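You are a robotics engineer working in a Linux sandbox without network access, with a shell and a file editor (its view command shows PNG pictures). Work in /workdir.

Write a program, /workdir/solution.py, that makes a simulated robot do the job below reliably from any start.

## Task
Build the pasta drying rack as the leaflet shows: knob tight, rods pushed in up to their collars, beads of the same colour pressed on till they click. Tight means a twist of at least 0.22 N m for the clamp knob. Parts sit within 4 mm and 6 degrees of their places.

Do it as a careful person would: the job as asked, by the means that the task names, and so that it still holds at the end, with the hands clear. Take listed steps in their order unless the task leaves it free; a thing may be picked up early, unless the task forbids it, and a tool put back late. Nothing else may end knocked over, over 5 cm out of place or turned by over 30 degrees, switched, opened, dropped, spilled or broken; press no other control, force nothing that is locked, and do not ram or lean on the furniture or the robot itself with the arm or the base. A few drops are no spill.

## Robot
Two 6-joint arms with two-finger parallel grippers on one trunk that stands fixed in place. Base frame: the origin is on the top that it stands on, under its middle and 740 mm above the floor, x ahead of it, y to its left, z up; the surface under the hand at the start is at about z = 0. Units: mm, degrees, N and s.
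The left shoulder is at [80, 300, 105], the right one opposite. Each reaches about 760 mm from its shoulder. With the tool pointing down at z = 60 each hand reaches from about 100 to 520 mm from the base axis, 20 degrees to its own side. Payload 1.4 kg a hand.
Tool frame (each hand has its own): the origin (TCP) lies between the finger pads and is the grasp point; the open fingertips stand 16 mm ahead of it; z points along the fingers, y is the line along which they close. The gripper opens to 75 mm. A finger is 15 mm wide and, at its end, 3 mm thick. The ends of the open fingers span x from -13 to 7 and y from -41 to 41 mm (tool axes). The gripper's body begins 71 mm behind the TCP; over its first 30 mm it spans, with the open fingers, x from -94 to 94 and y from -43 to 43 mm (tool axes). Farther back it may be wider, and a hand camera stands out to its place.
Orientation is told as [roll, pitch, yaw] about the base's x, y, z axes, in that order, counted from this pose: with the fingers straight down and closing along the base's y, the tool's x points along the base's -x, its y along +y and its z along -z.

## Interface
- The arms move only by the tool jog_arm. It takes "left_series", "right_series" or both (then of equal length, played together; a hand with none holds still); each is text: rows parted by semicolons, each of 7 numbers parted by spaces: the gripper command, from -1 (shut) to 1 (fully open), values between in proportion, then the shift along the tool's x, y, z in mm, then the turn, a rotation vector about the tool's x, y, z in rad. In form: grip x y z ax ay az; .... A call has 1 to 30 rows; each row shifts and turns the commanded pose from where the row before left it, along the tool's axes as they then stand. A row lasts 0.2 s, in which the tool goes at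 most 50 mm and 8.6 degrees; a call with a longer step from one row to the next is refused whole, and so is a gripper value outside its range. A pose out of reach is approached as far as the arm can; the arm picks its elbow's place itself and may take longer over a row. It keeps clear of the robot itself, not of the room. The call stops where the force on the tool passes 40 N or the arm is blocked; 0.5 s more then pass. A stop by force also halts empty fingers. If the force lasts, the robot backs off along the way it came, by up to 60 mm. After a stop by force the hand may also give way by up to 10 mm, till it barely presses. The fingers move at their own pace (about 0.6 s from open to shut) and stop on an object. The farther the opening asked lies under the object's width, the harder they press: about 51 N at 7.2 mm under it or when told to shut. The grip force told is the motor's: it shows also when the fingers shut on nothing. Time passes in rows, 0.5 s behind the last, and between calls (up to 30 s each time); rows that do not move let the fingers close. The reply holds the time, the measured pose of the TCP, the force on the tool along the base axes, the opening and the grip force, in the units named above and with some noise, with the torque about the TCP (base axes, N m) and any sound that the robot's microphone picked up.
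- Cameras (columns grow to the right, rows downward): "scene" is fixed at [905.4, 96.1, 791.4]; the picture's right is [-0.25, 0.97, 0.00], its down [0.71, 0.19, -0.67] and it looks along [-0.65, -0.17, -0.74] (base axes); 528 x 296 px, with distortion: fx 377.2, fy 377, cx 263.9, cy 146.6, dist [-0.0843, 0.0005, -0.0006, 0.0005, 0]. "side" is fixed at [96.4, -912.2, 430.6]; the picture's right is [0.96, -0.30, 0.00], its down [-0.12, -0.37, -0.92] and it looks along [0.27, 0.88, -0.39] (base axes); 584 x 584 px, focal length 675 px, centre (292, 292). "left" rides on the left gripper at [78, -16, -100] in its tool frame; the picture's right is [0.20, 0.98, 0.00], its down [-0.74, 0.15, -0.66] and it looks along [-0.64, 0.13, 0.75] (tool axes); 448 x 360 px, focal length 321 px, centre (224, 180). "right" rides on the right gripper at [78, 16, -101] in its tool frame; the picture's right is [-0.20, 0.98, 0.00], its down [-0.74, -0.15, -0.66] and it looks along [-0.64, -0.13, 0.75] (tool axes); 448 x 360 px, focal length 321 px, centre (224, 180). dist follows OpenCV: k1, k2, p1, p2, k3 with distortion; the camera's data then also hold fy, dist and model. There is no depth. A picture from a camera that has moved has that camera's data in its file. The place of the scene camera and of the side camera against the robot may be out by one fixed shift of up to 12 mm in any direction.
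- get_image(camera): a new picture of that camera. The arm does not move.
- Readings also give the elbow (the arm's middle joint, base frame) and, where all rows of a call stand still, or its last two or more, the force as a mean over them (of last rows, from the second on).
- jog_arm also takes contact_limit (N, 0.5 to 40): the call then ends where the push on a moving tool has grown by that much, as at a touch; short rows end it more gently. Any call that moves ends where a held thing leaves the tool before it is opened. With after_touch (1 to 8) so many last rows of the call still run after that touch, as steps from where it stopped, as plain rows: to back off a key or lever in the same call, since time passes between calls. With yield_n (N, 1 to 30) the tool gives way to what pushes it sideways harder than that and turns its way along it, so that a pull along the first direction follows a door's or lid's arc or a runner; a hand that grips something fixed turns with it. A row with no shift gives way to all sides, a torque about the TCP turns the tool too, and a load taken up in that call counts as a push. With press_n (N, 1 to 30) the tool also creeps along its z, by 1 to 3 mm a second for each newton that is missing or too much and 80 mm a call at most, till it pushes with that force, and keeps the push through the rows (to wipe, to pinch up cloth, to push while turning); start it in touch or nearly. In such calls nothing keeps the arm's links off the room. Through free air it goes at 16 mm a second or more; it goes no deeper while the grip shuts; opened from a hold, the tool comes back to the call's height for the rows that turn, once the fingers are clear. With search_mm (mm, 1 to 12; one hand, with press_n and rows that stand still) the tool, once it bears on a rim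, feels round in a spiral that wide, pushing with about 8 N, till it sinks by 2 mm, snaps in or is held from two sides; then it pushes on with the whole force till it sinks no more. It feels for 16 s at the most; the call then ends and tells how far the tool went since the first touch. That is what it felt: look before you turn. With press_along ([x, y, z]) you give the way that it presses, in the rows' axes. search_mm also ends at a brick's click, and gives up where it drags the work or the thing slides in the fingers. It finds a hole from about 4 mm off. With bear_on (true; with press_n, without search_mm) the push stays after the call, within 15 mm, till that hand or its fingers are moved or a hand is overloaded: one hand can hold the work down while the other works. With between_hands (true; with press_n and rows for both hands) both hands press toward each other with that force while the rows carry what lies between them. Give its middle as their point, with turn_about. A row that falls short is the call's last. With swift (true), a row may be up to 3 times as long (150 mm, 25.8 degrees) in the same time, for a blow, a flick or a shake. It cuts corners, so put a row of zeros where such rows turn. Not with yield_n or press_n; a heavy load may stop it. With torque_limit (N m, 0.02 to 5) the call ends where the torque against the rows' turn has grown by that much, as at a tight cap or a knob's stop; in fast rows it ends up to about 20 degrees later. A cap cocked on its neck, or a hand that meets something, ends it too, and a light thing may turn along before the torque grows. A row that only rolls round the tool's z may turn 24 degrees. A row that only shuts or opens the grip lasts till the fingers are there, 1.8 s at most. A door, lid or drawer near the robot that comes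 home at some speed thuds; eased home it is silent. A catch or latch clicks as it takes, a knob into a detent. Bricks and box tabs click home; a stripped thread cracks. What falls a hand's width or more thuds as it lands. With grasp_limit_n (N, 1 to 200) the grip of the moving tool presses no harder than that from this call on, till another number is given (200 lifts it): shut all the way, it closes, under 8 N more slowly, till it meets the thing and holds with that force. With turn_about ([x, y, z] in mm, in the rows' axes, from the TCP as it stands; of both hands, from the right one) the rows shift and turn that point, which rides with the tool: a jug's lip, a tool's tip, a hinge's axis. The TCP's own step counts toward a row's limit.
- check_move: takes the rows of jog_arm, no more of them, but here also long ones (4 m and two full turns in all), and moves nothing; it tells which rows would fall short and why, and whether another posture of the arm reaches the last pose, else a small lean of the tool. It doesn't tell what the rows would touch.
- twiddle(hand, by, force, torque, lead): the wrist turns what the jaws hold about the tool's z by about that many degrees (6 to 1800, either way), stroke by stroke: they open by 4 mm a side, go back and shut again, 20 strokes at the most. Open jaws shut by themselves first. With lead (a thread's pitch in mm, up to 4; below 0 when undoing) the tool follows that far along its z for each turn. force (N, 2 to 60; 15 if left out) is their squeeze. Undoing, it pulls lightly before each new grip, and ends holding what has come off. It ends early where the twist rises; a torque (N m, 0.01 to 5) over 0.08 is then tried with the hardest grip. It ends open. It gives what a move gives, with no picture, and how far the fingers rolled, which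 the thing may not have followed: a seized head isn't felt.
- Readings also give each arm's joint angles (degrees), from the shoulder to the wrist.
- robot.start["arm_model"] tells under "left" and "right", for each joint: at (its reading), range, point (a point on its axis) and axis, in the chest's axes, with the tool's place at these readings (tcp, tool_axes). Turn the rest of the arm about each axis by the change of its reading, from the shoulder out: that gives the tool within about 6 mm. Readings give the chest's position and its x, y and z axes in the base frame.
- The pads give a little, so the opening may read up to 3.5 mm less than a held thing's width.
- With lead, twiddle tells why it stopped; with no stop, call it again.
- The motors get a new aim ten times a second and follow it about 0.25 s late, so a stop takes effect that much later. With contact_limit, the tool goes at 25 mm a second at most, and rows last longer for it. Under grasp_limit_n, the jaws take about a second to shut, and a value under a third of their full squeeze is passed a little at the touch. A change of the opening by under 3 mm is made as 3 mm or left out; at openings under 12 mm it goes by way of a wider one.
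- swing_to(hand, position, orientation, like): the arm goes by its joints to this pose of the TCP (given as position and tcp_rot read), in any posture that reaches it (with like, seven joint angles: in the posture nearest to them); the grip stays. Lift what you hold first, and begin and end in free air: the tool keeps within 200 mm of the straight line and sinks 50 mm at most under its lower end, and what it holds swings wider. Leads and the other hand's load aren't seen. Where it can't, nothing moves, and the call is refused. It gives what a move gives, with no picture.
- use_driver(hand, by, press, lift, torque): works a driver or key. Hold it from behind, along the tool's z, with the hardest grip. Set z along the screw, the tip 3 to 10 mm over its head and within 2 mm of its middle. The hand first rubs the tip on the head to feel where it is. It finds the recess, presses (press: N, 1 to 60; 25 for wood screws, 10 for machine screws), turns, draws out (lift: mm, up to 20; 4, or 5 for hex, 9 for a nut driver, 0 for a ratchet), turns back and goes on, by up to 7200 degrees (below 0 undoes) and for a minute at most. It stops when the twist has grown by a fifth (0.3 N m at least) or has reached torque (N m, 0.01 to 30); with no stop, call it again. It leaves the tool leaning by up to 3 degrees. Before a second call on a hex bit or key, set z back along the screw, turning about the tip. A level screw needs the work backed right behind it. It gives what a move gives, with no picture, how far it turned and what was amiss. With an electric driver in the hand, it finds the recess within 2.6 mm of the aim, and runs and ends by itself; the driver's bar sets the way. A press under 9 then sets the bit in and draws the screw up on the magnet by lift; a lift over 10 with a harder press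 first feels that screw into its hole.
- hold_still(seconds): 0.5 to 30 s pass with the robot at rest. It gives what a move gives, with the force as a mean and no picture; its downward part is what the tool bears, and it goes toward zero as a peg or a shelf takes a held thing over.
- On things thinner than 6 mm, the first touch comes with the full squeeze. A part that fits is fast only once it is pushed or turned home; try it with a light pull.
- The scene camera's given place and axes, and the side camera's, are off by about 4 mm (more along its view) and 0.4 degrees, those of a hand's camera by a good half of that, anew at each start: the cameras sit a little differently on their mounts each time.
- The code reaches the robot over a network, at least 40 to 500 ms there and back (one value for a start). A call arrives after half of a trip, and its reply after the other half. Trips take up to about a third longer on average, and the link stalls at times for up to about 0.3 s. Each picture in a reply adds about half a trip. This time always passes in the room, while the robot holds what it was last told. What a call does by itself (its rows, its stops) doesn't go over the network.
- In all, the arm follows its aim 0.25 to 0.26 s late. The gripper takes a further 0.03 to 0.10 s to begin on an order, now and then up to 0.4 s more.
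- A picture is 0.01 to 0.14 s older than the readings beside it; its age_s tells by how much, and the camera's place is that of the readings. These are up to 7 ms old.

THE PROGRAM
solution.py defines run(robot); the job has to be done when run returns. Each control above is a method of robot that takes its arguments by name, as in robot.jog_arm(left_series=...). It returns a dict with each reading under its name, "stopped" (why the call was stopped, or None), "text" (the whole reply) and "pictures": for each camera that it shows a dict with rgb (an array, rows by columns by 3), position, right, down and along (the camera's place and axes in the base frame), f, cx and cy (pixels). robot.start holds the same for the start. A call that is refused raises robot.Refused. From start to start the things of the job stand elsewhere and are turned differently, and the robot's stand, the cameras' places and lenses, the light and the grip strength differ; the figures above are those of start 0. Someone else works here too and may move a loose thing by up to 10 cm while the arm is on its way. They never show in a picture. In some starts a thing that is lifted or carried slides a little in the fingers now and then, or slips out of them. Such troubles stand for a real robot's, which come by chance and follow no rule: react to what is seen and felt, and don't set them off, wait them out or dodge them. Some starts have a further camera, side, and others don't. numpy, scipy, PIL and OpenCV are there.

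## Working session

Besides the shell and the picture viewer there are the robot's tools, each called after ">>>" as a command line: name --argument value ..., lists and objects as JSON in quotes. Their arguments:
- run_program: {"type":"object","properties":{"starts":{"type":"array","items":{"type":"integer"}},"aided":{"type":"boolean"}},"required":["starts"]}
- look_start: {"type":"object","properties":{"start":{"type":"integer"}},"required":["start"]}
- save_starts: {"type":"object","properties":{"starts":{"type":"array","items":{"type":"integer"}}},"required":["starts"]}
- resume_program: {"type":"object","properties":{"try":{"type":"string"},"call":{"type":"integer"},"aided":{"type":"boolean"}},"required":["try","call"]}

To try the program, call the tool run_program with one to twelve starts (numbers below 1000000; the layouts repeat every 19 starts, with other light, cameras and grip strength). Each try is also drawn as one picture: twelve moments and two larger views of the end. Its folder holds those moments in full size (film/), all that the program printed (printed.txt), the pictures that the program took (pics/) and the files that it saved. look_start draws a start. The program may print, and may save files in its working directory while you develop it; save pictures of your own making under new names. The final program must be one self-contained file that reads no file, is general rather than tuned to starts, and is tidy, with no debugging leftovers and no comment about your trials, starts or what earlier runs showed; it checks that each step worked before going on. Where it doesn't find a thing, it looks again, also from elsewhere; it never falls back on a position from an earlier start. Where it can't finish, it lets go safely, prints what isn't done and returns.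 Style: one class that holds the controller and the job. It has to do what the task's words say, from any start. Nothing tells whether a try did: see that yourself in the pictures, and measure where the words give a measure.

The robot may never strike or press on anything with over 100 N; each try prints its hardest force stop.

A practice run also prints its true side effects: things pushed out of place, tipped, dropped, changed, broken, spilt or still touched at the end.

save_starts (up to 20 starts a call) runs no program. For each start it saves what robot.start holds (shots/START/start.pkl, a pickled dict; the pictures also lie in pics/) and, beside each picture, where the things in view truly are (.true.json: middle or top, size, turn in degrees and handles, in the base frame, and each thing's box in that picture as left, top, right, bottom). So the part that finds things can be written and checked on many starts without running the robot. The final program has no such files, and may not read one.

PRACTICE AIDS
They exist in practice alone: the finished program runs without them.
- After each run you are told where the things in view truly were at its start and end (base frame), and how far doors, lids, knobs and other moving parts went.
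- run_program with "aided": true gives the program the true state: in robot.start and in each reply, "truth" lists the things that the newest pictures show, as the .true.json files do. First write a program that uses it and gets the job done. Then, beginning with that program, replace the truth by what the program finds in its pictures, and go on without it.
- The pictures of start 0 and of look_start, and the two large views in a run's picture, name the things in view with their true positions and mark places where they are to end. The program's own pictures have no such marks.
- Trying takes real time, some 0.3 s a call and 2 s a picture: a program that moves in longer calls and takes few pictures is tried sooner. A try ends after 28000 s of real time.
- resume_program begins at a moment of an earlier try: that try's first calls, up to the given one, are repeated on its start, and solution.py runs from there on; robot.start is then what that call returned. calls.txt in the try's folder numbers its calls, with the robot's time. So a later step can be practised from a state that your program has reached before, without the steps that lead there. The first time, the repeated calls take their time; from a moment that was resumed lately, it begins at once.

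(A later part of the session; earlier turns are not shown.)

```bash
cd /workdir && cat src/h_hands.py
```

```text
    # ------------------------------------------------------------ choosing grasps

    def handiest(self, hand, ways, obstacles, gap, limit):
        """Of several ways, each a list of the tool's poses, the cost and the number of the easiest under a limit."""
        best = (limit, None)
        for cost, i in sorted((strain(self.arms[hand], way[0]), i) for i, way in enumerate(ways)):
            if cost >= best[0]:
                break
            best = min(best, (cost + self.trouble(hand, ways[i], obstacles, gap), i), key=lambda choice: choice[0])
        return best

    def best_seat(self, hand, name, grasp, limit=np.inf, parent=None, obstacles=None):
        """Of the seated poses that look the same, the cost of the easiest for a part held so, and that pose."""
        seat = SEATS[name]
        parent = self.place(seat.parent) if parent is None else parent
        if obstacles is None:
            obstacles = self.obstacles(hand, [name, OTHER[hand], seat.parent, "beam", "disc"])
        seats = [seat.local @ same for same in kind_of(name).sames]
        ways = [[parent @ shifted(local, -back * seat.way) @ grasp for back in np.linspace(0, seat.over + HOVER, 3)]
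                for local in seats]
        cost, i = self.handiest(hand, ways, obstacles, width_in(name, grasp) + 6, limit)
        return (np.inf, None) if i is None else (cost, seats[i])

    def best_reach(self, hand, name, lying, grasp, limit=np.inf):
        """Of the grasps that are alike on a part that lies so, the cost of the easiest, and that grasp."""
        kind = kind_of(name)
        tools = [lying @ same @ grasp for same in kind.sames]
        ways = [[T, T @ pose(-APPROACH / 2 * Z), T @ pose(-APPROACH * Z), shifted(T, LIFT * Z)] for T in tools]
        obstacles = self.obstacles(hand, [name, OTHER[hand]])
        cost, i = self.handiest(hand, ways, obstacles, width_in(name, grasp) + kind.opening, limit)
        return (np.inf, None) if i is None else (cost, kind.sames[i] @ grasp)

    def plan_grasp(self, name):
        """The hand and the tool's pose on a part by which it is best taken from where it lies to its seat."""
        kind, best = kind_of(name), (MOST_TROUBLE, None, None)
        for (rank, grasp), hand in product(enumerate(kind.grasps), kind.hands):
            cost = 0.7 * rank + 2 * kind.hands.index(hand)
            cost += self.best_seat(hand, name, grasp, best[0] - cost)[0]
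            more, grasp = self.best_reach(hand, name, self.place(name), grasp, best[0] - cost)
            if grasp is not None:
                best = (cost + more, hand, grasp)
        return best[1:]

    def free_rests(self, name, near):
        """Poses in which a part could lie on the table or the tray clear of all else, nearest to a point first."""
        shape, others = self.things[name].shape, self.solids([name])
        spots = [spot for spot in nearest_first(grid(range(140, 540, 35), range(-400, 401, 35), 0), near)
                 if all(np.linalg.norm((spot - arm.foot)[:2]) > 150 for arm in self.arms.values())]
        for spot, rest in product(spots, [rests_of(name)[i] for i in kind_of(name).lays]):
            for turn in range(0, 360, 15) if len(rest.turns) + len(rest.twins) > 1 else [0]:
                T = flat(*spot, turn) @ rest.T
                corners = apply(T, grid(*np.array([shape.low, shape.high]).T))
                levels = {level for corner in corners for level in self.ground(corner)}
                if levels in ({0}, {TRAY_TOP}):
                    T = shifted(T, levels.pop() * Z)
                    if all(gap_between((shape, shifted(T, 25 * Z)), body, 18) >= 18
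                           and (body[0].paint == PAINTS.index("tray") or gap_between((shape, T), body, 18) >= 18)
                           for body in others):
                        yield T

    def laying_pose(self, hand, name, grasp, rest, limit):
        """The pose in which a hand that holds a part so can let go of it for it to come to a rest, or None."""
        kind, shape = kind_of(name), self.things[name].shape
        for tilt in kind.tilts:
            askew = turned(grasp, spin(grasp[:3, 1] if kind.edge is None else kind.edge, tilt), shape.centre)
            _, laid = self.best_reach(hand, name, shifted(rest, 0.2 * abs(tilt) * Z), askew, limit)
            if laid is not None:
                T = rest @ laid @ inv(grasp)
                return shifted(T, (apply(rest, shape.cloud)[:, 2].min() - apply(T, shape.cloud)[:, 2].min()) * Z)
        return None

    def takes_by(self, name, grasps):
        choices = [(*self.best_reach(hand, name, self.place(name), grasp, MOST_TROUBLE / 2), hand)
                   for hand, grasp in product(HANDS, grasps)]
        return [(hand, grasp) for _, grasp, hand in sorted(choices, key=lambda choice: choice[0]) if grasp is not None]

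    def takes_of(self, name):
        """The pairs of a hand and a grasp by which a part is held or can be taken where it lies, easiest first."""
        if name in self.holdings():
            return [(self.holdings()[name], inv(self.things[name].local))]
        return self.takes_by(name, kind_of(name).holds) or self.takes_by(name, kind_of(name).spares)

    def lay_anew(self, name, gives):
        """Lays a part down so that it can then be taken by one of the given pairs of a hand and a grasp.

        One that no hand can take even in tight postures has to be looked for anew."""
        takes = self.takes_of(name)
        self.things[name].lost |= not takes and self.guard == min(SELF_GUARDS)
        need(gives and takes, f"no hand can move the {name}")
        sides = [self.arms[hand].foot[1] for hand in (takes[0][0], kind_of(name).hands[0])]
        near = 300 * X + 0.7 * np.mean(sides) * Y
        for limit, count in ((8, 400), (MOST_TROUBLE / 2, 1500)):
            for rest in islice(self.free_rests(name, near), count):
                if any(self.best_reach(other, name, rest, give, limit)[1] is not None for other, give in gives):
                    for hand, grasp in takes[:5]:
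                        T = self.laying_pose(hand, name, grasp, rest, limit)
                        if T is not None:
                            if name not in self.holdings():
                                self.pick(hand, name, grasp)
                            return self.lay(hand, name, T, rest)
        need(False, f"there is no room to turn the {name} round")

    # ------------------------------------------------------------ handling

    def take_in_hand(self, hand, name):
        """The jaws have centred the part and squared it."""
        kind, arm, local = kind_of(name), self.arms[hand], inv(self.place(hand)) @ self.place(name)
        for axis in kind.axes:
            direction = local[:3, :3] @ axis
            square = direction * ((0, 1, 0) if abs(direction[1]) > 0.7 else (1, 0, 1))
            local = turned(local, align(direction, square), np.zeros(3))
        axes = adjoint(inv(local))
        self.put(name, hand, shifted(local, -Y * local[1, 3]), axes @ doubt((1.5, 0.3, 1.5), (0.8, 2, 0.8)) @ axes.T)
        self.things[name].freedom = axes @ doubt((6, 0.5, 6), (1.5, 8, 1.5)) @ axes.T
        arm.held, arm.width = name, arm.gap

    def see_or_lose(self, hand, name):
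        """Looks at a part. One that doesn't show where it should counts as lost, or else at first the rack under it."""
        thing, seen = self.things[name], self.look(hand, *self.rack_with(name))[name]
        thing.misses = thing.misses + 1 if seen is False else 0
        if thing.misses > 2 and name in self.fitted and name not in (SEATS[part].parent for part in self.fitted):
            self.fitted.remove(name)
            self.attach(name, None)
        if seen is False:
            self.things["base" if name in self.fitted else name].lost = True
            need(False, f"the {name} is not where it was")
        return seen

    def rack_with(self, name):
        """The things to look at along with a part."""
        return ["base", *filter(self.fitted.__contains__, ("post", "beam")), name] if name in self.fitted else [name]

    def grip(self, hand, name, grasp):
        """Goes to a part and shuts the jaws on it."""
        arm, width = self.arms[hand], width_in(name, grasp)
        self.make_room(hand, self.place(name))
        self.set_gap(hand, width + kind_of(name).opening)
        need(self.travel(hand, self.place(name) @ grasp @ pose(-APPROACH * Z)), f"there is no way to the {name}")
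        for back in (18, 0):
            self.see_or_lose(hand, name)
            self.weigh(hand)
            self.move(hand, self.place(name) @ grasp @ pose(-back * Z), 8)
        self.settle(hand, self.place(name) @ grasp, within=1.3)
        self.set_gap(hand, 0)
        if abs(arm.gap - width + 1) > 3.5:
            self.set_gap(hand, width + kind_of(name).opening)
            self.move(hand, self.place(hand) @ pose(-APPROACH * Z), 10)
            self.see_or_lose(hand, name)
            self.things[name].lost = name not in self.fitted
            need(False, f"the jaws missed the {name}")
        self.take_in_hand(hand, name)

    def pick(self, hand, name, grasp):
        self.grip(hand, name, grasp)
        self.move(hand, shifted(self.place(hand), LIFT * Z), 8)
        self.look(hand)

    def let_go(self, hand, opening):
        """Ends any push, opens the jaws so much wider and draws the tool back along the fingers."""
        arm = self.arms[hand]
        arm.held = None
        self.move(hand, self.place(hand))
        self.set_gap(hand, arm.gap + opening)
        self.move(hand, self.place(hand) @ pose(-45 * Z), 10)

    def tool_for(self, name, T):
        """Where the tool must be for the part in its jaws to be at T."""
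        return T @ inv(self.things[name].local)

    def lay(self, hand, name, T, rest):
        """Sets a part down at T and lets it come to its rest."""
        self.make_room(hand, T)
        need(self.travel(hand, self.tool_for(name, shifted(T, LIFT * Z))), f"there is no way to lay the {name} down")
        self.look(hand)
        self.move(hand, self.tool_for(name, shifted(T, 4 * Z)), 8)
        self.weigh(hand)
        self.move(hand, self.tool_for(name, shifted(T, -2 * Z)), 3)
        self.put_lying(name, rest, 4, 3)
        self.let_go(hand, kind_of(name).opening)
        self.see_or_lose(hand, name)

    def gives_of(self, name):
        """The pairs of a hand and a grasp by which a part can well be taken to its seat."""
        gives = list(product(kind_of(name).hands, kind_of(name).grasps))
        costs = np.array([self.best_seat(hand, name, grasp)[0] for hand, grasp in gives])
        return list(compress(gives, costs < np.clip(costs.min() + 3, 9, MOST_TROUBLE / 2)))

    def fetch(self, name):
        """Gets a part into a hand that can take it to its seat; where no hand can, it is laid down anew first."""
        hand = self.holdings().get(name)
        if hand and self.best_seat(hand, name, inv(self.things[name].local))[0] < MOST_TROUBLE:
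            return hand
        self.locate(name)
        if hand or self.plan_grasp(name)[0] is None:
            self.lay_anew(name, self.gives_of(name))
        hand, grasp = self.plan_grasp(name)
        need(hand, f"no hand can take the {name}")
        self.pick(hand, name, grasp)
        return hand
```

```bash
cd /workdir && cat src/i_fit.py
```

```text
    # ------------------------------------------------------------ fitting a part

    def off_seat(self, name):
        """Where a part's tip is against its seat, in its parent's axes."""
        seat = SEATS[name]
        return apply(inv(self.place(seat.parent)) @ self.place(name), seat.tip) - apply(seat.local, seat.tip)

    def short_of_seat(self, name):
        return -self.off_seat(name) @ SEATS[name].way

    def near_seat(self, name, short, aside):
        off_line = np.linalg.norm(np.cross(self.off_seat(name), SEATS[name].way))
        return self.short_of_seat(name) < short and off_line < aside

    def way_in(self, name):
        """The direction in which a part goes to its seat."""
        return self.place(SEATS[name].parent)[:3, :3] @ SEATS[name].way

    def leave_in(self, name, short=0.0):
        """Notes that a part sits on its parent, so far short of its seat, and may slide there."""
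        seat = SEATS[name]
        self.fitted.add(name)
        self.put(name, seat.parent, shifted(seat.local, -short * seat.way), kind_of(name).play)
        self.things[name].freedom = doubt(20 * np.abs(seat.way), 0)

    def renew_rack(self, but=None):
        """Finds the base if it is lost, and sets the estimates back: the base's level, post and beam in their seats."""
        self.locate("base")
        self.loosen("base", doubt(1, (1, 1, 0.5)))
        T = self.place("base")
        self.expect("base", None, flat(*T[:2, 3], 0, yaw_of(T)), doubt((50, 50, 0.2), (0.05, 0.05, 50)))
        for name in self.fitted & {"post", "beam"} - {but}:
            yaw = np.clip(yaw_of(self.things[name].local), -3, 3)
            self.put(name, SEATS[name].parent, SEATS[name].local @ flat(0, 0, 0, yaw), kind_of(name).play)
            self.things[name].freedom = doubt(0, 0)

    def allow_for_play(self):
        """Work on the rods rocks the rack and turns the beam in its play."""
        if "knob" in self.fitted:
            self.loosen("base", doubt((0.4, 0.4, 0.1), (0.4, 0.4, 0.2)))
            self.loosen("beam", doubt(0.1, (0.1, 0.1, 0.8)))

    def tool_at(self, name, local, back, aside=0):
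        """The tool's pose with its part a length back from the seat."""
        seat = SEATS[name]
        return self.tool_for(name, self.place(seat.parent) @ shifted(local, aside - back * seat.way))

    def bring(self, name):
        """Takes a part to just before its seat. Gives the hand, and the seat as it suits that hand."""
        self.renew_rack()
        hand = self.fetch(name)
        self.make_room(hand)
        _, local = self.best_seat(hand, name, inv(self.things[name].local))
        need(local is not None and self.travel(hand, self.tool_at(name, local, SEATS[name].over + HOVER)),
             f"there is no way to the seat of the {name}")
        return hand, local

    def take_hold(self, name, better=()):
        """Takes hold of a part in its hole, by one of the better grasps if it can. Gives the hand and the seat."""
        kind, seat = kind_of(name), SEATS[name]
        choices = [(*self.best_reach(hand, name, self.place(name), grasp), hand, 0.7 * rank)
                   for (rank, grasp), hand in product(enumerate([*better, *kind.grasps]), kind.hands)]
        _, grasp, hand, _ = min(choices, key=lambda choice: choice[0] + choice[3])
        need(grasp is not None, f"the {name} is out of reach")
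        self.allow_for_play()
        self.grip(hand, name, grasp)
        self.expect(name, seat.parent, shifted(seat.local, -self.short_of_seat(name) * seat.way),
                    doubt(0.5 + 20 * np.abs(seat.way), 1 + 50 * np.abs(seat.way)))
        return hand, seat.local

    def watch(self, hand, name, local):
        """Posts the other hand's camera where it sees the parent while the part goes in."""
        seat, extra = SEATS[name], []
        for back in np.linspace(0, seat.over, 3):
            T = self.tool_at(name, local, back)
            q = self.aim(hand, T)
            extra += self.load(hand, T) + ([] if q is None else self.bodies(hand, q))
        points, distance, toward, lean = seat.watch
        toward *= np.sign(self.arms[hand].foot[1])
        self.go_see(OTHER[hand], apply(self.place(seat.parent), points), distance, toward, lean, 125, extra)

    def sight(self, hand, name):
        """Looks at a held part and its parent with both hands' cameras. The beam may stand in for the parent."""
        parent = SEATS[name].parent
        self.allow_for_play()
        seen = [self.look(eye, *self.rack_with(parent), name) for eye in (OTHER[hand], hand)]
        if not any(view.get(other) for view in seen for other in {parent} | self.fitted & {"beam"}):
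            self.things["base"].lost = True
            need(False, f"the {parent} is not where it was")
        if not any(view[name] for view in seen):
            need(name not in self.fitted and self.find_in_hand(hand, name), f"the {name} does not show in the fingers")
            need(False, f"the {name} slid in the fingers")

    def advance(self, hand, name, local, probe, aside):
        """Takes a part in as deep as the probe. Tells whether it has kept up with the hand's command."""
        back = SEATS[name].depth - probe
        self.move(hand, self.tool_at(name, local, back, aside), 3 if probe < 30 else 6)
        if self.short_of_seat(name) < back + 4.5 and probe < 30 and back:
            self.sight(hand, name)
        return self.short_of_seat(name) < back + 4.5

    def line_up(self, hand, name, local, aside):
        """Takes a held part's tip to just before its hole, or so far aside of that."""
        seat = SEATS[name]
        self.sight(hand, name)
        self.weigh(hand)
        for _ in range(3):
            self.move(hand, self.tool_at(name, local, seat.depth + 3.5, aside), 4)
            self.weigh(hand)
            if np.linalg.norm(np.cross(seat.way, self.off_seat(name) - aside)) < 1.2:
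                break

    def enter(self, hand, name, local):
        """Finds the way in for a held part: straight on, or else by rubbing it on the rim, here and there."""
        seat = SEATS[name]
        if seat.over > seat.depth:
            self.sight(hand, name)
            self.move(hand, self.tool_at(name, local, seat.depth + 10), 6)
        for attempt, aside in enumerate([0, 0, 0, *3 * ring(seat.way, 4)]):
            self.line_up(hand, name, local, aside)
            if attempt:
                self.move(hand, self.tool_at(name, local, seat.depth, aside), 3)
                self.rub(hand, name, 2 if seat.way[2] else 1.5, 2.5)
                aside = self.off_seat(name) + self.short_of_seat(name) * seat.way
            if self.advance(hand, name, local, seat.probes[0], aside) and self.near_seat(name, seat.depth, 7):
                tip, along = adjoint(pose(seat.tip)), np.abs(seat.way @ local[:3, :3])
                self.expect(name, seat.parent, shifted(local, -self.short_of_seat(name) * seat.way),
                            tip @ doubt(0.7 + 50 * along, 50) @ tip.T)
                return
            self.move(hand, self.tool_at(name, local, seat.depth + 9, aside), 5)
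        need(False, f"the {name} found no way in")

    def rub(self, hand, name, force, reach=0.0):
        """Presses a caught part on lightly and sweeps its tip to and fro, in ever new directions, so that it slips in.

        The sweeps just overcome the friction and go on by the reach; meanwhile the part wiggles about its way."""
        arm, way = self.arms[hand], self.way_in(name)
        tip, (first, second), poses = apply(self.things[name].local, SEATS[name].tip), ring(way, 4)[:2], []
        for turn in np.r_[0, np.linspace(0, np.pi, 57)]:
            side = np.sin(8 * turn) * (np.cos(turn) * first + np.sin(turn) * second)
            arm.push = flex(arm, arm.q, force * (way + 1.1 * side), point=tip)
            wiggle = spin(way, SEATS[name].wiggle * np.sin(19 * turn))
            T = turned(chain(arm, arm.q + arm.sag + arm.push)[0], wiggle, apply(arm.reading, tip))
            poses.append(shifted(T, reach * side))
        self.drive({hand: poses})
        self.loosen("base", doubt((1.5, 1.5, 0), (0, 0, 0.7)))

    def work_in(self, hand, name, local):
        """Takes an entered part on, stage by stage. Where it catches or binds, it is eased back and lined up anew."""
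        seat = SEATS[name]
        for before, probe in zip(seat.probes, seat.probes[1:]):
            caught, attempt = probe < 30, 0
            while self.short_of_seat(name) > seat.depth - probe and not self.advance(hand, name, local, probe, 0):
                attempt += 1
                need(attempt < 8, f"the {name} is stuck in its hole")
                back = seat.depth - before + 2 if caught else self.short_of_seat(name) + 2
                aside = self.random.normal(size=2) @ ring(seat.way, 4)[:2] * 0.3 * (attempt - 1)
                self.move(hand, self.tool_at(name, local, back, aside), 4)
                if attempt % 2 == 0 or not caught:
                    self.sight(hand, name)
                    self.move(hand, self.tool_at(name, local, back, aside), 4)
                if caught:
                    self.weigh(hand)
                    self.move(hand, self.tool_at(name, local, back - 3, aside), 3)
                    self.rub(hand, name, min(1 + 0.25 * attempt, 2))

    def insert(self, name):
        """Gets a part into its hole, as deep as it goes without a push. Gives the hand and the seat."""
        entered = name in self.fitted
        hand, local = self.take_hold(name) if entered else self.bring(name)
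        self.watch(hand, name, local)
        if not entered:
            self.enter(hand, name, local)
        self.work_in(hand, name, local)
        return hand, local

    def push_home(self, hand, local):
        """Pushes the part in a hand home, checks that it is, and lets go."""
        name = self.arms[hand].held
        for more in (0, 1, 2):
            self.move(hand, self.tool_at(name, local, 0), 5, (SEATS[name].force + more) * self.way_in(name))
            self.sight(hand, name)
            if self.short_of_seat(name) < 2:
                break
        need(self.short_of_seat(name) < 3, f"the {name} did not go home")
        self.release(hand)

    def release(self, hand, short=0.0):
        """Lets go of a part that sits so far short of its seat."""
        name = self.arms[hand].held
        self.leave_in(name, short)
        self.let_go(hand, kind_of(name).opening)

    def is_home(self, name):
        """Looks whether a fitted part sits in its seat."""
        self.renew_rack(name)
        self.allow_for_play()
        self.loosen(name, doubt(3 * np.abs(SEATS[name].way), 0))
        for hand in kind_of(name).hands:
            self.make_room(hand)
            if self.go_see(hand, apply(self.place(name), -20 * SEATS[name].way), 240, None, 20):
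                if self.see_or_lose(hand, name):
                    return self.short_of_seat(name) < 3
        need(False, f"the {name} can't be seen in its seat")

    def fit(self, name):
        if name not in self.fitted or not self.is_home(name):
            self.push_home(*self.insert(name))

    def draw_off(self, hand, name):
        """Draws a part back from its seat in short steps, which keep the pull light. Tells whether it came."""
        stalls = 0
        while self.short_of_seat(name) < SEATS[name].over + HOVER - 5 and stalls < 3:
            before = self.short_of_seat(name)
            self.move(hand, shifted(self.place(hand), -10 * self.way_in(name)), 5)
            stalls += self.short_of_seat(name) < before + 4
        return stalls < 3

    def recover(self):
        """After a failed attempt: ends any push, draws a loose part off its seat and takes the hands off the rack."""
        self.drive({hand: self.commands(hand, [self.place(hand)], 10) for hand in HANDS})
        for name, hand in self.holdings().items():
            seat = SEATS[name]
            if name not in self.fitted and self.near_seat(name, seat.over + 5, 25):
                deep = self.near_seat(name, min(seat.stays, seat.depth - 3), 6)
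                if deep or not self.draw_off(hand, name) and seat.stays > 0:
                    self.fitted.add(name)
        for hand, arm in self.arms.items():
            if arm.held in self.fitted:
                self.release(hand, max(self.short_of_seat(arm.held), 0))
            elif not arm.held and self.clearance(hand, arm.q, self.solids(), 8) < 8:
                self.let_go(hand, 18 * (arm.grip == -1))
```

```bash
cd /workdir && ls runs/049_start164 runs/049_start164/film; ls runs/049_start164/pics | wc -l; wc -l runs/049_start164/calls.txt; head -c 1500 runs/049_start164/calls.txt; cat mock.py; cat t70.py
```

```text
runs/049_start164:
calls.txt
film
film.png
pics
printed.txt
solution.py

runs/049_start164/film:
00_0s.png
01_23s.png
02_115s.png
03_171s.png
04_241s.png
05_336s.png
06_520s.png
07_724s.png
08_895s.png
09_1048s.png
10_1232s.png
11_1383s.png
372
719 runs/049_start164/calls.txt
1 0.7 s get_image
2 3.1 s jog_arm
3 5.2 s jog_arm
4 7.8 s jog_arm
5 9.9 s jog_arm
6 13.4 s jog_arm
7 13.6 s get_image
8 13.9 s get_image
9 15.9 s jog_arm
10 16.1 s get_image
11 18.4 s jog_arm
12 18.6 s get_image
13 22.2 s jog_arm
14 22.4 s get_image
15 22.7 s get_image
16 24.7 s jog_arm
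17 24.9 s get_image
18 27.3 s jog_arm
19 27.5 s get_image
20 41.8 s jog_arm
21 42.0 s get_image
22 44.7 s jog_arm
23 44.9 s get_image
24 48.5 s jog_arm
25 48.7 s get_image
26 50.6 s jog_arm
27 50.8 s get_image
28 53.1 s jog_arm
29 53.3 s get_image
30 56.5 s jog_arm
31 56.7 s get_image
32 88.7 s jog_arm
33 89.8 s jog_arm
34 92.2 s jog_arm
35 92.4 s get_image
36 95.4 s jog_arm
37 95.6 s get_image
38 97.5 s jog_arm
39 98.6 s jog_arm
40 99.7 s jog_arm
41 100.6 s jog_arm
42 101.7 s jog_arm
43 103.6 s jog_arm
44 103.8 s get_image
45 108.0 s jog_arm
46 113.0 s jog_arm
47 113.2 s get_image
48 114.7 s get_image
49 116.9 s jog_arm
50 118.2 s jog_arm
51 120.1 s jog_arm
52 121.6 s jog_arm
53 121.8 s get_image
54 122.2 s get_image
55 123.9 s jog_arm
56 125.2 s jog_arm
57 131.9 s jog_arm
58 138.2 s jog_arm
59 140.3 s jog_arm
60 141.8 s jog_arm
61 142.0 s get_image
62 142.4 s get_image
63 144.5 s jog_arm
64 145.8 s jog_arm
65 147.1 s jog_arm
66 153.9 s jog_arm
67 160.2 s jog_arm
68 161.9 s jog_arm
69 162.1 s get_image
70 162.4 s get_image
71 164.9 s jog_arm
72 166.0 s jog_arm
73 166.2 s get_image
74 166.6 s get_image
75 167.7 s jog_arm
76 168.8 s jog_arm
77 170.9 s jog_arm
78 175.6 s jog_arm
79 177.0 s jog_a# kinematic stand-in for the robot, to test the planning offline
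from off import *
class Fake:
    Refused=RuntimeError
    def __init__(s,c): s.c=c; s.n=0; s.t=0; s.truth={}; s.calls=[]; s.strokes=0
    def reply(s):
        r=dict(stopped=None,text='',time=s.t,pictures={})
        for h,a in s.c.arms.items():
            q=np.zeros(7); q[a.joints]=a.q; T=a.reading
            r.update({h+'_position':T[:3,3],h+'_tcp_rot':Rotation.from_matrix(T[:3,:3]@TOOL_DOWN).as_euler('xyz',degrees=True),h+'_joint angles':q,h+'_finger_gap':a.gap,h+'_force':np.zeros(3),h+'_moment':[0,0,.6],h+'_finger_force':0})
        return r
    def jog_arm(s,**k):
        s.n+=1; r=s.reply()
        for h,a in s.c.arms.items():
            if h+'_series' not in k: continue
            T=a.command; q=a.q
            for i,row in enumerate(k[h+'_series'].split(';')):
                v=np.array(row.split(),float); T=nudge(T,v[1:]); q2=solve_joints(a,T,q); s.t+=.2
                assert size_of(v[1:])[0]<=50 and size_of(v[1:])[1]<=8.6,size_of(v[1:])
                if q2 is None or joint_room(a,q2)<0: r['text']='out of reach: row %d'%(i+1); T=chain(a,q)[0]; break
                q=q2
            Q=np.zeros(7); Q[a.joints]=q; gap=(v[0]+1)/2*FULL_GAP
            for n,t in sorted(s.c.things.items(),key=lambda e:e[0]!='knob'):
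                kind=KINDS.get(n.split()[-1])
                if kind and t.local is not None and gap<5 and gap_between((t.shape,s.c.place(n)),(tube_shape(np.zeros(3),14*Z,3),s.c.place(h)),5)<3: gap=width_in(n,inv(s.c.place(n))@s.c.place(h))-1
            if a.held and v[0]==-1: gap=a.width
            r.update({h+'_position':T[:3,3],h+'_tcp_rot':Rotation.from_matrix(T[:3,:3]@TOOL_DOWN).as_euler('xyz',degrees=True),h+'_joint angles':Q,h+'_finger_gap':gap})
        if 'torque_limit' in k:
            s.strokes+=1
            if s.strokes>22: r['stopped']='torque'
        if len(k)==2 and 'left_series' in k and 'right_series' in k: r['heard']='snap'
        s.t+=.5; return r
def mock(c):
    c.robot=Fake(c); c.marks={}; c.look=lambda hand,*names: {n:True for n in names}; c.dump=lambda:None; return c
def LEAN(T):
    d=T['clamp disc']; tr=truth_poses(T)['tray']; l=apply(inv(tr),d['centre']); k=np.abs(l[:2]).argmax(); out=tr[:3,k]*np.sign(l[k])
    return pose(d['centre'],spin(np.cross(Z,out),d['tilt']))@pose(-6*Z)
def from_truth(st):
    d,T=load(st); c=Dev(Rec(SimpleNamespace(start=d,Refused=RuntimeError))); mock(c)
    for n,P in truth_poses(T).items():
        if n=='knob' and T['clamp knob']['foot_top_z'][0]<5: P=pose((*P[:2,3],0))@UPSIDE_DOWN
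        if n=='disc' and T['clamp disc']['tilt']>20: P=LEAN(T)
        c.put_lying(n,P,1,.3)
    for h,a in c.arms.items():
        q=c.lookout(h,-10); a.q=q; a.command=a.reading=chain(a,q)[0]; c.refresh(h)
    c.passed=['survey']; return c
from mock import *
c=from_truth(7); g=Dev.attempt.__globals__; g['LOG']=open('v/mock7.txt','w')
c.attempt(c.fit,'post')
for by in (0,-17):
  c.put_lying('base',flat(363,by,0,-6),1,.3)
  for T in [flat(410,100,19.7,-2)@pose(R=spin(X,35)),flat(410,100,19.7,-2)@pose(R=spin(X,-55)),flat(410,100,19.7,178)@pose(R=spin(X,55)),flat(411,106,22,-2)@pose(R=spin(X,25))]:
    c.put_lying('beam',T,1,1); t=time.process_time()
    print(by,fmt(T),[(h,q[:3,3].round().tolist(),round(angle((T@q)[:3,2],-Z))) for h,q in c.takes_of("beam")],'cpu %.0f'%(time.process_time()-t),flush=True)
c.put_lying('beam',flat(410,100,19.7,-2)@pose(R=spin(X,35)),1,1)
lay=c.lay; c.lay=lambda h,nm,T,r:(print('   lay',h,fmt(T)),lay(h,nm,T,r))
pick=c.pick; c.pick=lambda h,nm,q:(print('   pick',h,fmt(q)),pick(h,nm,q))
db=c.drag_base; c.drag_base=lambda w:(print('   drag',fmt(w[-1])),db(w))
print(c.attempt(c.fit_beam))
```

View /workdir/runs/049_start164/film.png

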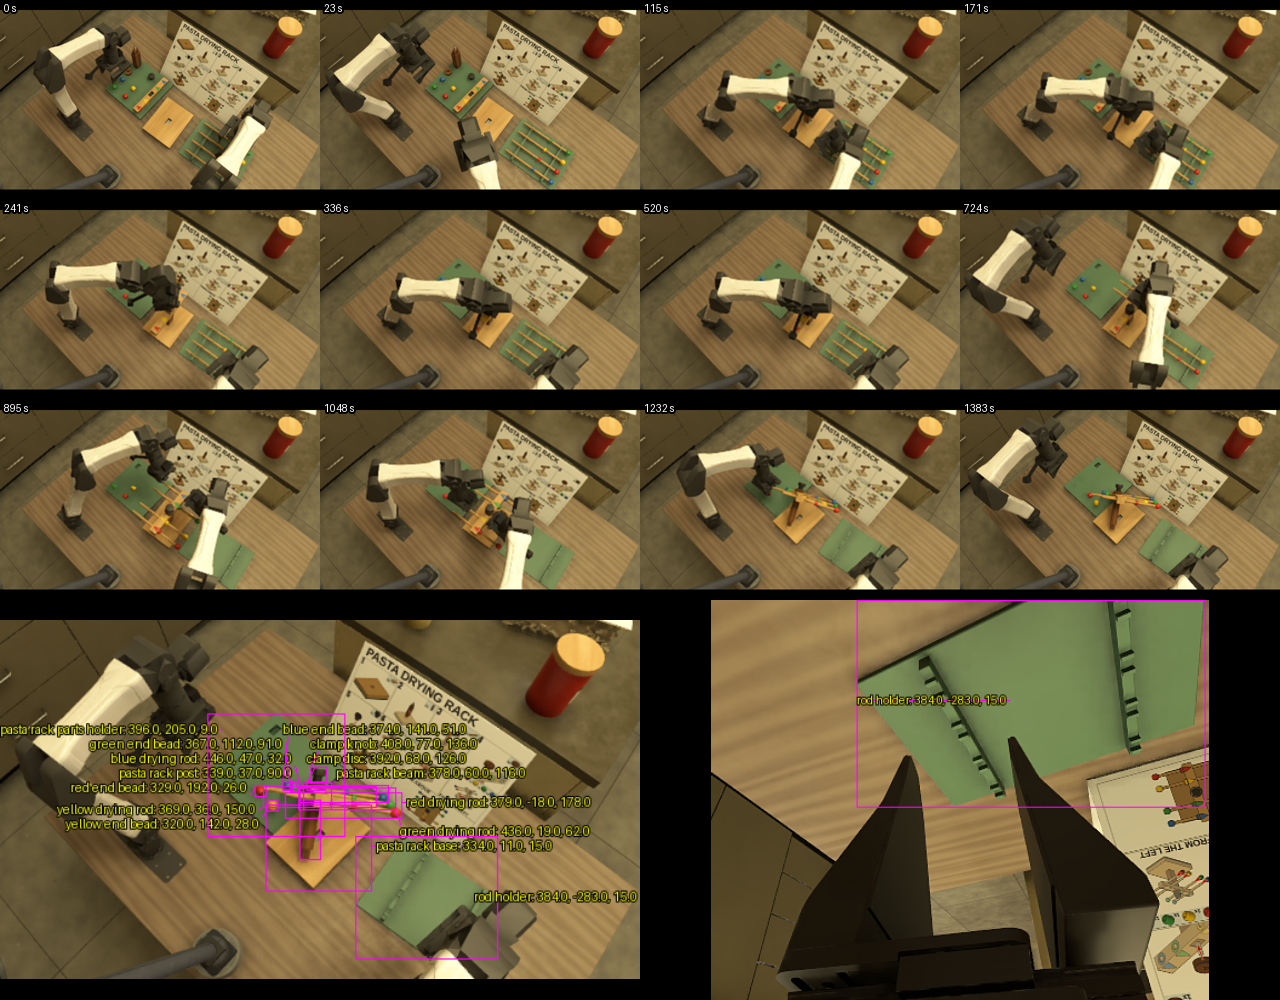

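```bash
cd /workdir && sed -n 500,720p runs/049_start164/calls.txt | awk '{printf "%s:%s%s ", $1,$2,($4=="get_image"?"i":"")}'; echo; ls runs/049_start164/pics | grep png | tail -70 | tr '\n' ' '; cat src/c_parts.py | sed -n 130,265p
```

```text
500:926.7i 501:929.0 502:929.2i 503:931.1 504:932.0 505:932.9 506:934.0 507:935.9 508:936.1i 509:938.9 510:940.9 511:945.1 512:945.3i 513:947.9 514:948.0i 515:950.0 516:951.2 517:951.3i 518:951.9i 519:954.3 520:954.5i 521:954.9i 522:956.6 523:957.7 524:959.8 525:960.0i 526:960.5i 527:962.0 528:963.5 529:965.0 530:966.7 531:968.4 532:971.5 533:972.4 534:973.5 535:975.6 536:977.1 537:977.3i 538:977.8i 539:979.1 540:980.2 541:982.3 542:986.6 543:987.5 544:989.5 545:989.7i 546:992.0 547:992.2i 548:994.4 549:995.5 550:997.4 551:997.6i 552:1000.1 553:1001.6 554:1005.5 555:1005.7i 556:1008.3 557:1008.5i 558:1010.4 559:1011.4 560:1012.3 561:1013.6 562:1013.8i 563:1014.3i 564:1017.5 565:1017.7i 566:1018.2i 567:1021.0 568:1022.3 569:1024.2 570:1026.0 571:1026.1i 572:1026.6i 573:1029.6 574:1030.7 575:1031.8 576:1033.1 577:1039.8 578:1046.2 579:1048.1 580:1049.8 581:1050.0i 582:1050.5i 583:1053.2 584:1054.5 585:1061.2 586:1067.5 587:1069.4 588:1071.2 589:1071.3i 590:1071.8i 591:1074.5 592:1075.6 593:1076.9 594:1083.6 595:1089.9 596:1091.8 597:1093.5 598:1093.7i 599:1094.2i 600:1096.8 601:1098.1 602:1099.4 603:1106.1 604:1112.4 605:1114.1 606:1114.3i 607:1114.8i 608:1117.7 609:1119.2 610:1120.7 611:1122.2 612:1123.7 613:1125.9 614:1130.6 615:1135.5 616:1136.8 617:1138.7 618:1140.4 619:1142.3 620:1143.3 621:1144.3 622:1146.5 623:1150.7 624:1155.4 625:1156.8 626:1160.9 627:1161.1i 628:1166.3 629:1170.2 630:1170.4i 631:1173.2 632:1174.6 633:1178.3 634:1178.5i 635:1183.8 636:1185.5 637:1187.2 638:1216.3 639:1222.2 640:1222.4i 641:1224.5 642:1226.6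 643:1227.5 644:1228.7 645:1230.8 646:1230.9i 647:1232.3 648:1236.2 649:1236.4i 650:1239.3 651:1239.5i 652:1243.0 653:1243.2i 654:1245.9 655:1249.1 656:1249.3i 657:1251.7 658:1251.8i 659:1253.8 660:1255.3 661:1256.7 662:1257.8 663:1258.9 664:1260.0 665:1262.1 666:1262.3i 667:1263.7 668:1266.0 669:1266.2i 670:1269.9 671:1270.1i 672:1272.7 673:1275.3 674:1275.4i 675:1277.8 676:1278.0i 677:1280.0 678:1281.3 679:1282.4 680:1283.7 681:1284.7 682:1286.7 683:1286.8i 684:1290.2 685:1291.5 686:1295.5 687:1295.6i 688:1301.0 689:1316.3 690:1323.3 691:1325.5 692:1325.7i 693:1327.9 694:1330.2 695:1331.3 696:1332.5 697:1334.6 698:1334.7i 699:1336.2 700:1341.1 701:1341.3i 702:1345.2 703:1345.4i 704:1350.4 705:1352.5 706:1352.7i 707:1356.4 708:1356.6i 709:1361.6 710:1363.3 711:1363.5i 712:1367.3 713:1367.5i 714:1372.6 715:1377.0 716:1377.2i 717:1378.5 718:1382.1 719:1383.4 
502_left.png 506_left.png 510_right.png 512_right.png 517_right.png 518_left.png 520_right.png 521_left.png 525_right.png 526_left.png 539_left.png 540_right.png 547_left.png 549_left.png 555_left.png 560_right.png 562_right.png 565_right.png 566_left.png 568_right.png 569_left.png 573_right.png 574_left.png 585_left.png 586_right.png 593_left.png 595_left.png 600_left.png 604_right.png 606_right.png 611_right.png 612_left.png 614_right.png 615_left.png 620_right.png 621_left.png 631_right.png 632_left.png 639_right.png 640_left.png 648_right.png 649_left.png 657_right.png 658_left.png 678_right.png 682_scene.png 686_right.png 692_left.png 698_left.png 702_scene.png 704_left.png 706_left.png 709_left.png 711_left.png 719_left.png 722_left.png 724_left.png 727_left.png 729_left.png 736_left.png 740_right.png 746_left.png 752_left.png 755_left.png 757_left.png 760_left.png 762_left.png 765_left.png 767_left.png 770_left.png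 def tube_shape(a, b, radius, guard=0.0):
    shape = new_shape(guard=guard)
    ball = np.vstack([ring(Z, 8), np.eye(3), -np.eye(3), unit(grid(*[[-1, 1]] * 3))]) * radius
    add_solid(shape, np.vstack([a + ball, b + ball]), 15)
    return shape


POINT = tube_shape(np.zeros(3), np.zeros(3), 1)
PLAY = doubt(0.4, (0.2, 0.2, 1))


def new_rest(height, turns=(0,), twins=(), tilt=(0, 0, 0), give=(0.3, 0.1), level=None):
    """A way in which a thing may lie: its origin at a height over the ground, tilted by so many degrees.

    A search tries the turns and then the twins, which hardly change the outline. give tells by how many mm and
    degrees it may lie askew, and level the only ground on which it can lie so."""
    return SimpleNamespace(T=pose(height * Z, rot(np.radians(tilt))), turns=turns, twins=twins, give=give, level=level)


def propped_rests(shape, tilts):
    """Ways in which a long part may lie with one end propped up on something."""
    return [new_rest(-(shape.cloud @ rot(np.radians(tilt))[2]).min(), range(0, 360, 6), (), tilt, (4, 4))
            for tilt in tilts]


RESTS = {
    "tray": [new_rest(0, range(-45, 45, 8), level=0)],
    "holder": [new_rest(0, range(-40, 41, 5), level=0)],
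    "leaflet": [new_rest(0, range(-30, 31, 5), level=0)],
    "base": [new_rest(0, range(-90, 90, 10), level=0)],
    "post": [new_rest(-12, (0, 45, 90, 135), (45, 90, 135), level=TRAY_TOP),
             new_rest(0, (0, 45, 90, 135), (45, 90, 135)),
             new_rest(12.7, range(0, 360, 6), [180], 90 * X, (2, 2)),
             new_rest(17.3, range(0, 360, 6), [180], 90 * Y, (2, 2)),
             *propped_rests(post_shape(), [tilt * axis for tilt in (73, 82, 99, 109) for axis in (X, Y)])],
    "beam": [new_rest(13, range(0, 360, 6), [180]), new_rest(18, range(0, 360, 6), [180], give=(4, 4)),
             *(new_rest(15, range(0, 360, 6), [180], roll * X, (3, 3)) for roll in (90, -90)),
             *(new_rest(23, range(0, 360, 6), [180], roll * X, (4, 8), level=0) for roll in (25, -25, 65, -65)),
             *propped_rests(beam_shape(), [tilt * Y for tilt in (-10, 10)])],
    "disc": [new_rest(0), new_rest(13, range(0, 360, 30), (), 45 * X, (3, 10))],
    "knob": [new_rest(0), new_rest(17, range(0, 360, 30), range(30, 360, 30), 93 * Y, (0.5, 3)),
             new_rest(KNOB_TOP, tilt=180 * X), new_rest(9.2, range(0, 360, 30), range(30, 360, 30), 68 * Y, (1, 4))],
    "rod": [new_rest(21, range(0, 360, 4), level=HOLDER_TOP), new_rest(8.6, range(0, 360, 4), (), -1.3 * X, (3, 2))],
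    "bead": [new_rest(10, twins=range(30, 360, 30)), new_rest(10.8, tilt=90 * X), new_rest(10.5, tilt=-90 * X)],
}


def rests_of(name):
    return RESTS[name.split()[-1]]


def grips(point, yaws, leans, ahead=0.0):
    """Poses of the tool that have a point of the part so far ahead of the TCP."""
    return [pose(point, heading(yaw, lean)) @ pose(-ahead * Z) for yaw in yaws for lean in leans]


def rolled(grasps, rolls):
    """The grasps, turned about the part's x by each of the rolls."""
    return [pose(R=spin(X, roll)) @ grasp for roll in rolls for grasp in grasps]


def new_kind(hands, widths, opening, axes, sames, grasps, holds=(), spares=(), lays=(0,), tilts=(0,), edge=None,
             play=PLAY):
    """How a kind of part is handled.

    widths: its size between the jaws along each of its axes; opening: how much wider the jaws open for it;
    axes: those that the jaws square; sames: the turns about the first axis that leave it looking the same;
    grasps: the tool's poses on it for fitting it, best first; holds: further ones, for laying it down anew;
    spares: less sure ones, for where none of those can be had;
    lays: the numbers of the rests in which it may be laid down; tilts: how far askew it may then be let go,
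    about the jaws' line or else about an edge of its own; play: how loosely it sits once it is fitted."""
    return SimpleNamespace(hands=hands, widths=np.array(widths), opening=opening, axes=axes, grasps=grasps, lays=lays,
                           holds=[*holds, *grasps], spares=spares, tilts=tilts, edge=edge, play=play,
                           sames=[pose(R=spin(axes[0], turn)) for turn in sames])


def kind_of(name):
    return KINDS[name.split()[-1]]


def width_in(name, grasp):
    return np.linalg.norm(kind_of(name).widths * grasp[:3, 1])


def new_seat(parent, place, way, tip, depth, over, stays, probes, force, watch=None, wiggle=0.0):
    """Where a part sits on its parent and the way by which it goes there.

    Its tip meets the parent a depth before the seat. It is clear of the parent farther off than over, and it stays
    by itself nearer than stays. It goes in by stages, as deep as the probes tell, and home with a force.
    watch: the points of the parent to keep in sight meanwhile, and the camera's distance, direction and lean.
    wiggle: by how many degrees a part that has to be square is turned to and fro where it catches."""
    return SimpleNamespace(parent=parent, local=pose(place), way=way, tip=np.array(tip), depth=depth, over=over,
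                           stays=stays, probes=probes, force=force, watch=watch, wiggle=wiggle)


APPROACH, LIFT, HOVER = 50.0, 30.0, 14.0
KNOB_TRAVEL, KNOB_PITCH = 7.0, 1.25
UPSIDE_DOWN = RESTS["knob"][2].T
KINDS = {
    "post": new_kind(HANDS, (34.6, 25.5, 0), 28, (Z, X), (0, 180),
                     grips((0, 0, 116), (0, 90), (25, 32, 40, 18)) + grips((0, 0, 105), (0, 90), (65, 78), 9),
                     lays=(2, 3), play=doubt((0.3, 0.3, 0.2), (0.1, 0.1, 0.5))),
    "beam": new_kind(HANDS, (0, 30, 26), 20, (X, Z), (0,), grips((0, 0, 7), [0], (32, 38, 43, 25)),
                     grips((0, 0, 7), (0, 180), (0, 15)) + rolled(grips(4 * Z, (0, 180), (0, 18, 35), 16), (90, -90)),
                     [hold for x in (-35, 35, -65, 65) for hold in grips((x, 0, 7), (0, 180), (0, 20, 35, 48))]
                     + [hold for lean in (0, 15, 30) for hold in grips((4.5 + lean / 9) * Z, (0, 180), [lean], 16)]
                     + rolled(grips(Z, (0, 180), (0, 15, 30), 16), (20, -20, 70, -70, 110, -110)),
                     tilts=(0, 20, -20, 40, -40), edge=X),
    "disc": new_kind(HANDS, (37, 37, 12), 19, (Z,), range(0, 360, 15), grips((-8, 0, 18.8), [0], (30, 38)),
                     grips((0, 0, 6), [0], (0, 15, 50, 65, 80), 13), tilts=(0, 20, 35)),
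    "knob": new_kind(HANDS, (32, 32, 30), 22, (Z,), range(0, 360, 15),
                     grips((-4, 0, 25), [0], (35, 42, 28)) + grips((0, 0, 22.5), [0], (50, 58), 5),
                     [inv(UPSIDE_DOWN) @ hold for hold in grips((0, 0, 7), [0], (45, 38), 14)]
                     + grips((0, 0, 23), [0], (0, 15, 70, 90, 110, -70, -90, -110), 8),
                     lays=(0, 1), tilts=(0, -20, 20)),
    "rod": new_kind(("right",), (10, 0, 10), 30, (Y,), range(0, 360, 10),
                    grips((0, -48, 1), [90], (30, 20, 10, 40, 25, 15, 0)) + grips((0, -46, 0), [90], (30, 20, 10), 11),
                    [hold for y in (-46, 10) for hold in grips((0, y, 0), (90, -90), (0, 20), 11)],
                    lays=(1,), play=doubt((0.3, 1.5, 0.3), 1)),
    "bead": new_kind(("left",), (20.5, 21, 20.5), 20, (Y,), range(0, 360, 10),
                     grips((0, 0.5, 0), [-90], (30, 20, 10), 12.5),
                     grips((0, 0, 0), (90, -90), (0, 20, -15, -25, 45, 60), 12.5), tilts=(0, 20)),
}
STEADYING = [grasp for y in (-80, -66) for grasp in grips((0, y, 1), [90], (30, 20, 40, 10))]
COLOURS = ("blue", "green", "yellow", "red")
SEATS = {
    "post": new_seat("base", (0, 0, 8), -Z, (0, 0, 0), 22, 22, 15, (8, 22), 4, (grid(0, 0, (30, 55)), 230, 70, 15), 3),
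    "beam": new_seat("post", (0, 0, 143), -Z, (0, 0, -13), 25, 51, 40, (8, 25), 5,
                     (grid(0, 0, (150, 175)), 230, 70, 35), 4),
    "disc": new_seat("post", (0, 0, 156), -Z, (0, 0, 0), 25, 25, 19, (8, 25), 4, (grid(0, 0, (165, 190)), 230, 70, 35)),
    "knob": new_seat("post", (0, 0, 168), -Z, (0, 0, 0), 13, 13, 9, (8,), 4, (grid(0, 0, (175, 195)), 230, 70, 35)),
    **{colour + " rod": new_seat("beam", (x, 0, 0), Y, (0, ROD_TIP, 0), 135, 135, 100, (12, 26, 48, 75, 105, 135), 1,
                                 (grid(x, (-55, -90), 0), 290, 40, 32)) for colour, x in HOLES.items()},
    **{colour + " bead": new_seat(colour + " rod", (0, 119, 0), -Y, (0, -11, 0), 12, 25, -9, (10,), 26)
       for colour in HOLES},
}
```

```bash
cd /workdir && python3 -c "
from PIL import Image, ImageDraw
n='604_right 606_right 611_right 612_left 614_right 615_left 620_right 621_left 631_right 632_left 639_right 640_left 648_right 649_left 657_right 658_left 678_right 682_scene 686_right 692_left'.split()
W=Image.new('RGB',(448*4,360*5))
for i,k in enumerate(n):
    im=Image.open(f'runs/049_start164/pics/{k}.png').convert('RGB').resize((448,360)); ImageDraw.Draw(im).text((5,5),k,fill='yellow'); W.paste(im,(448*(i%4),360*(i//4)))
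W.save('v/m164.png')"; cat runs/049_start164/pics/657_right.json
```

```text
{"position": [303.1, -241.7, 196.4], "right": [-0.9866, 0.1157, 0.1155], "down": [0.1447, 0.2903, 0.9459], "along": [0.076, 0.9499, -0.3032], "f": 321.4, "cx": 224.0, "cy": 180.0, "age_s": 0.026}
```

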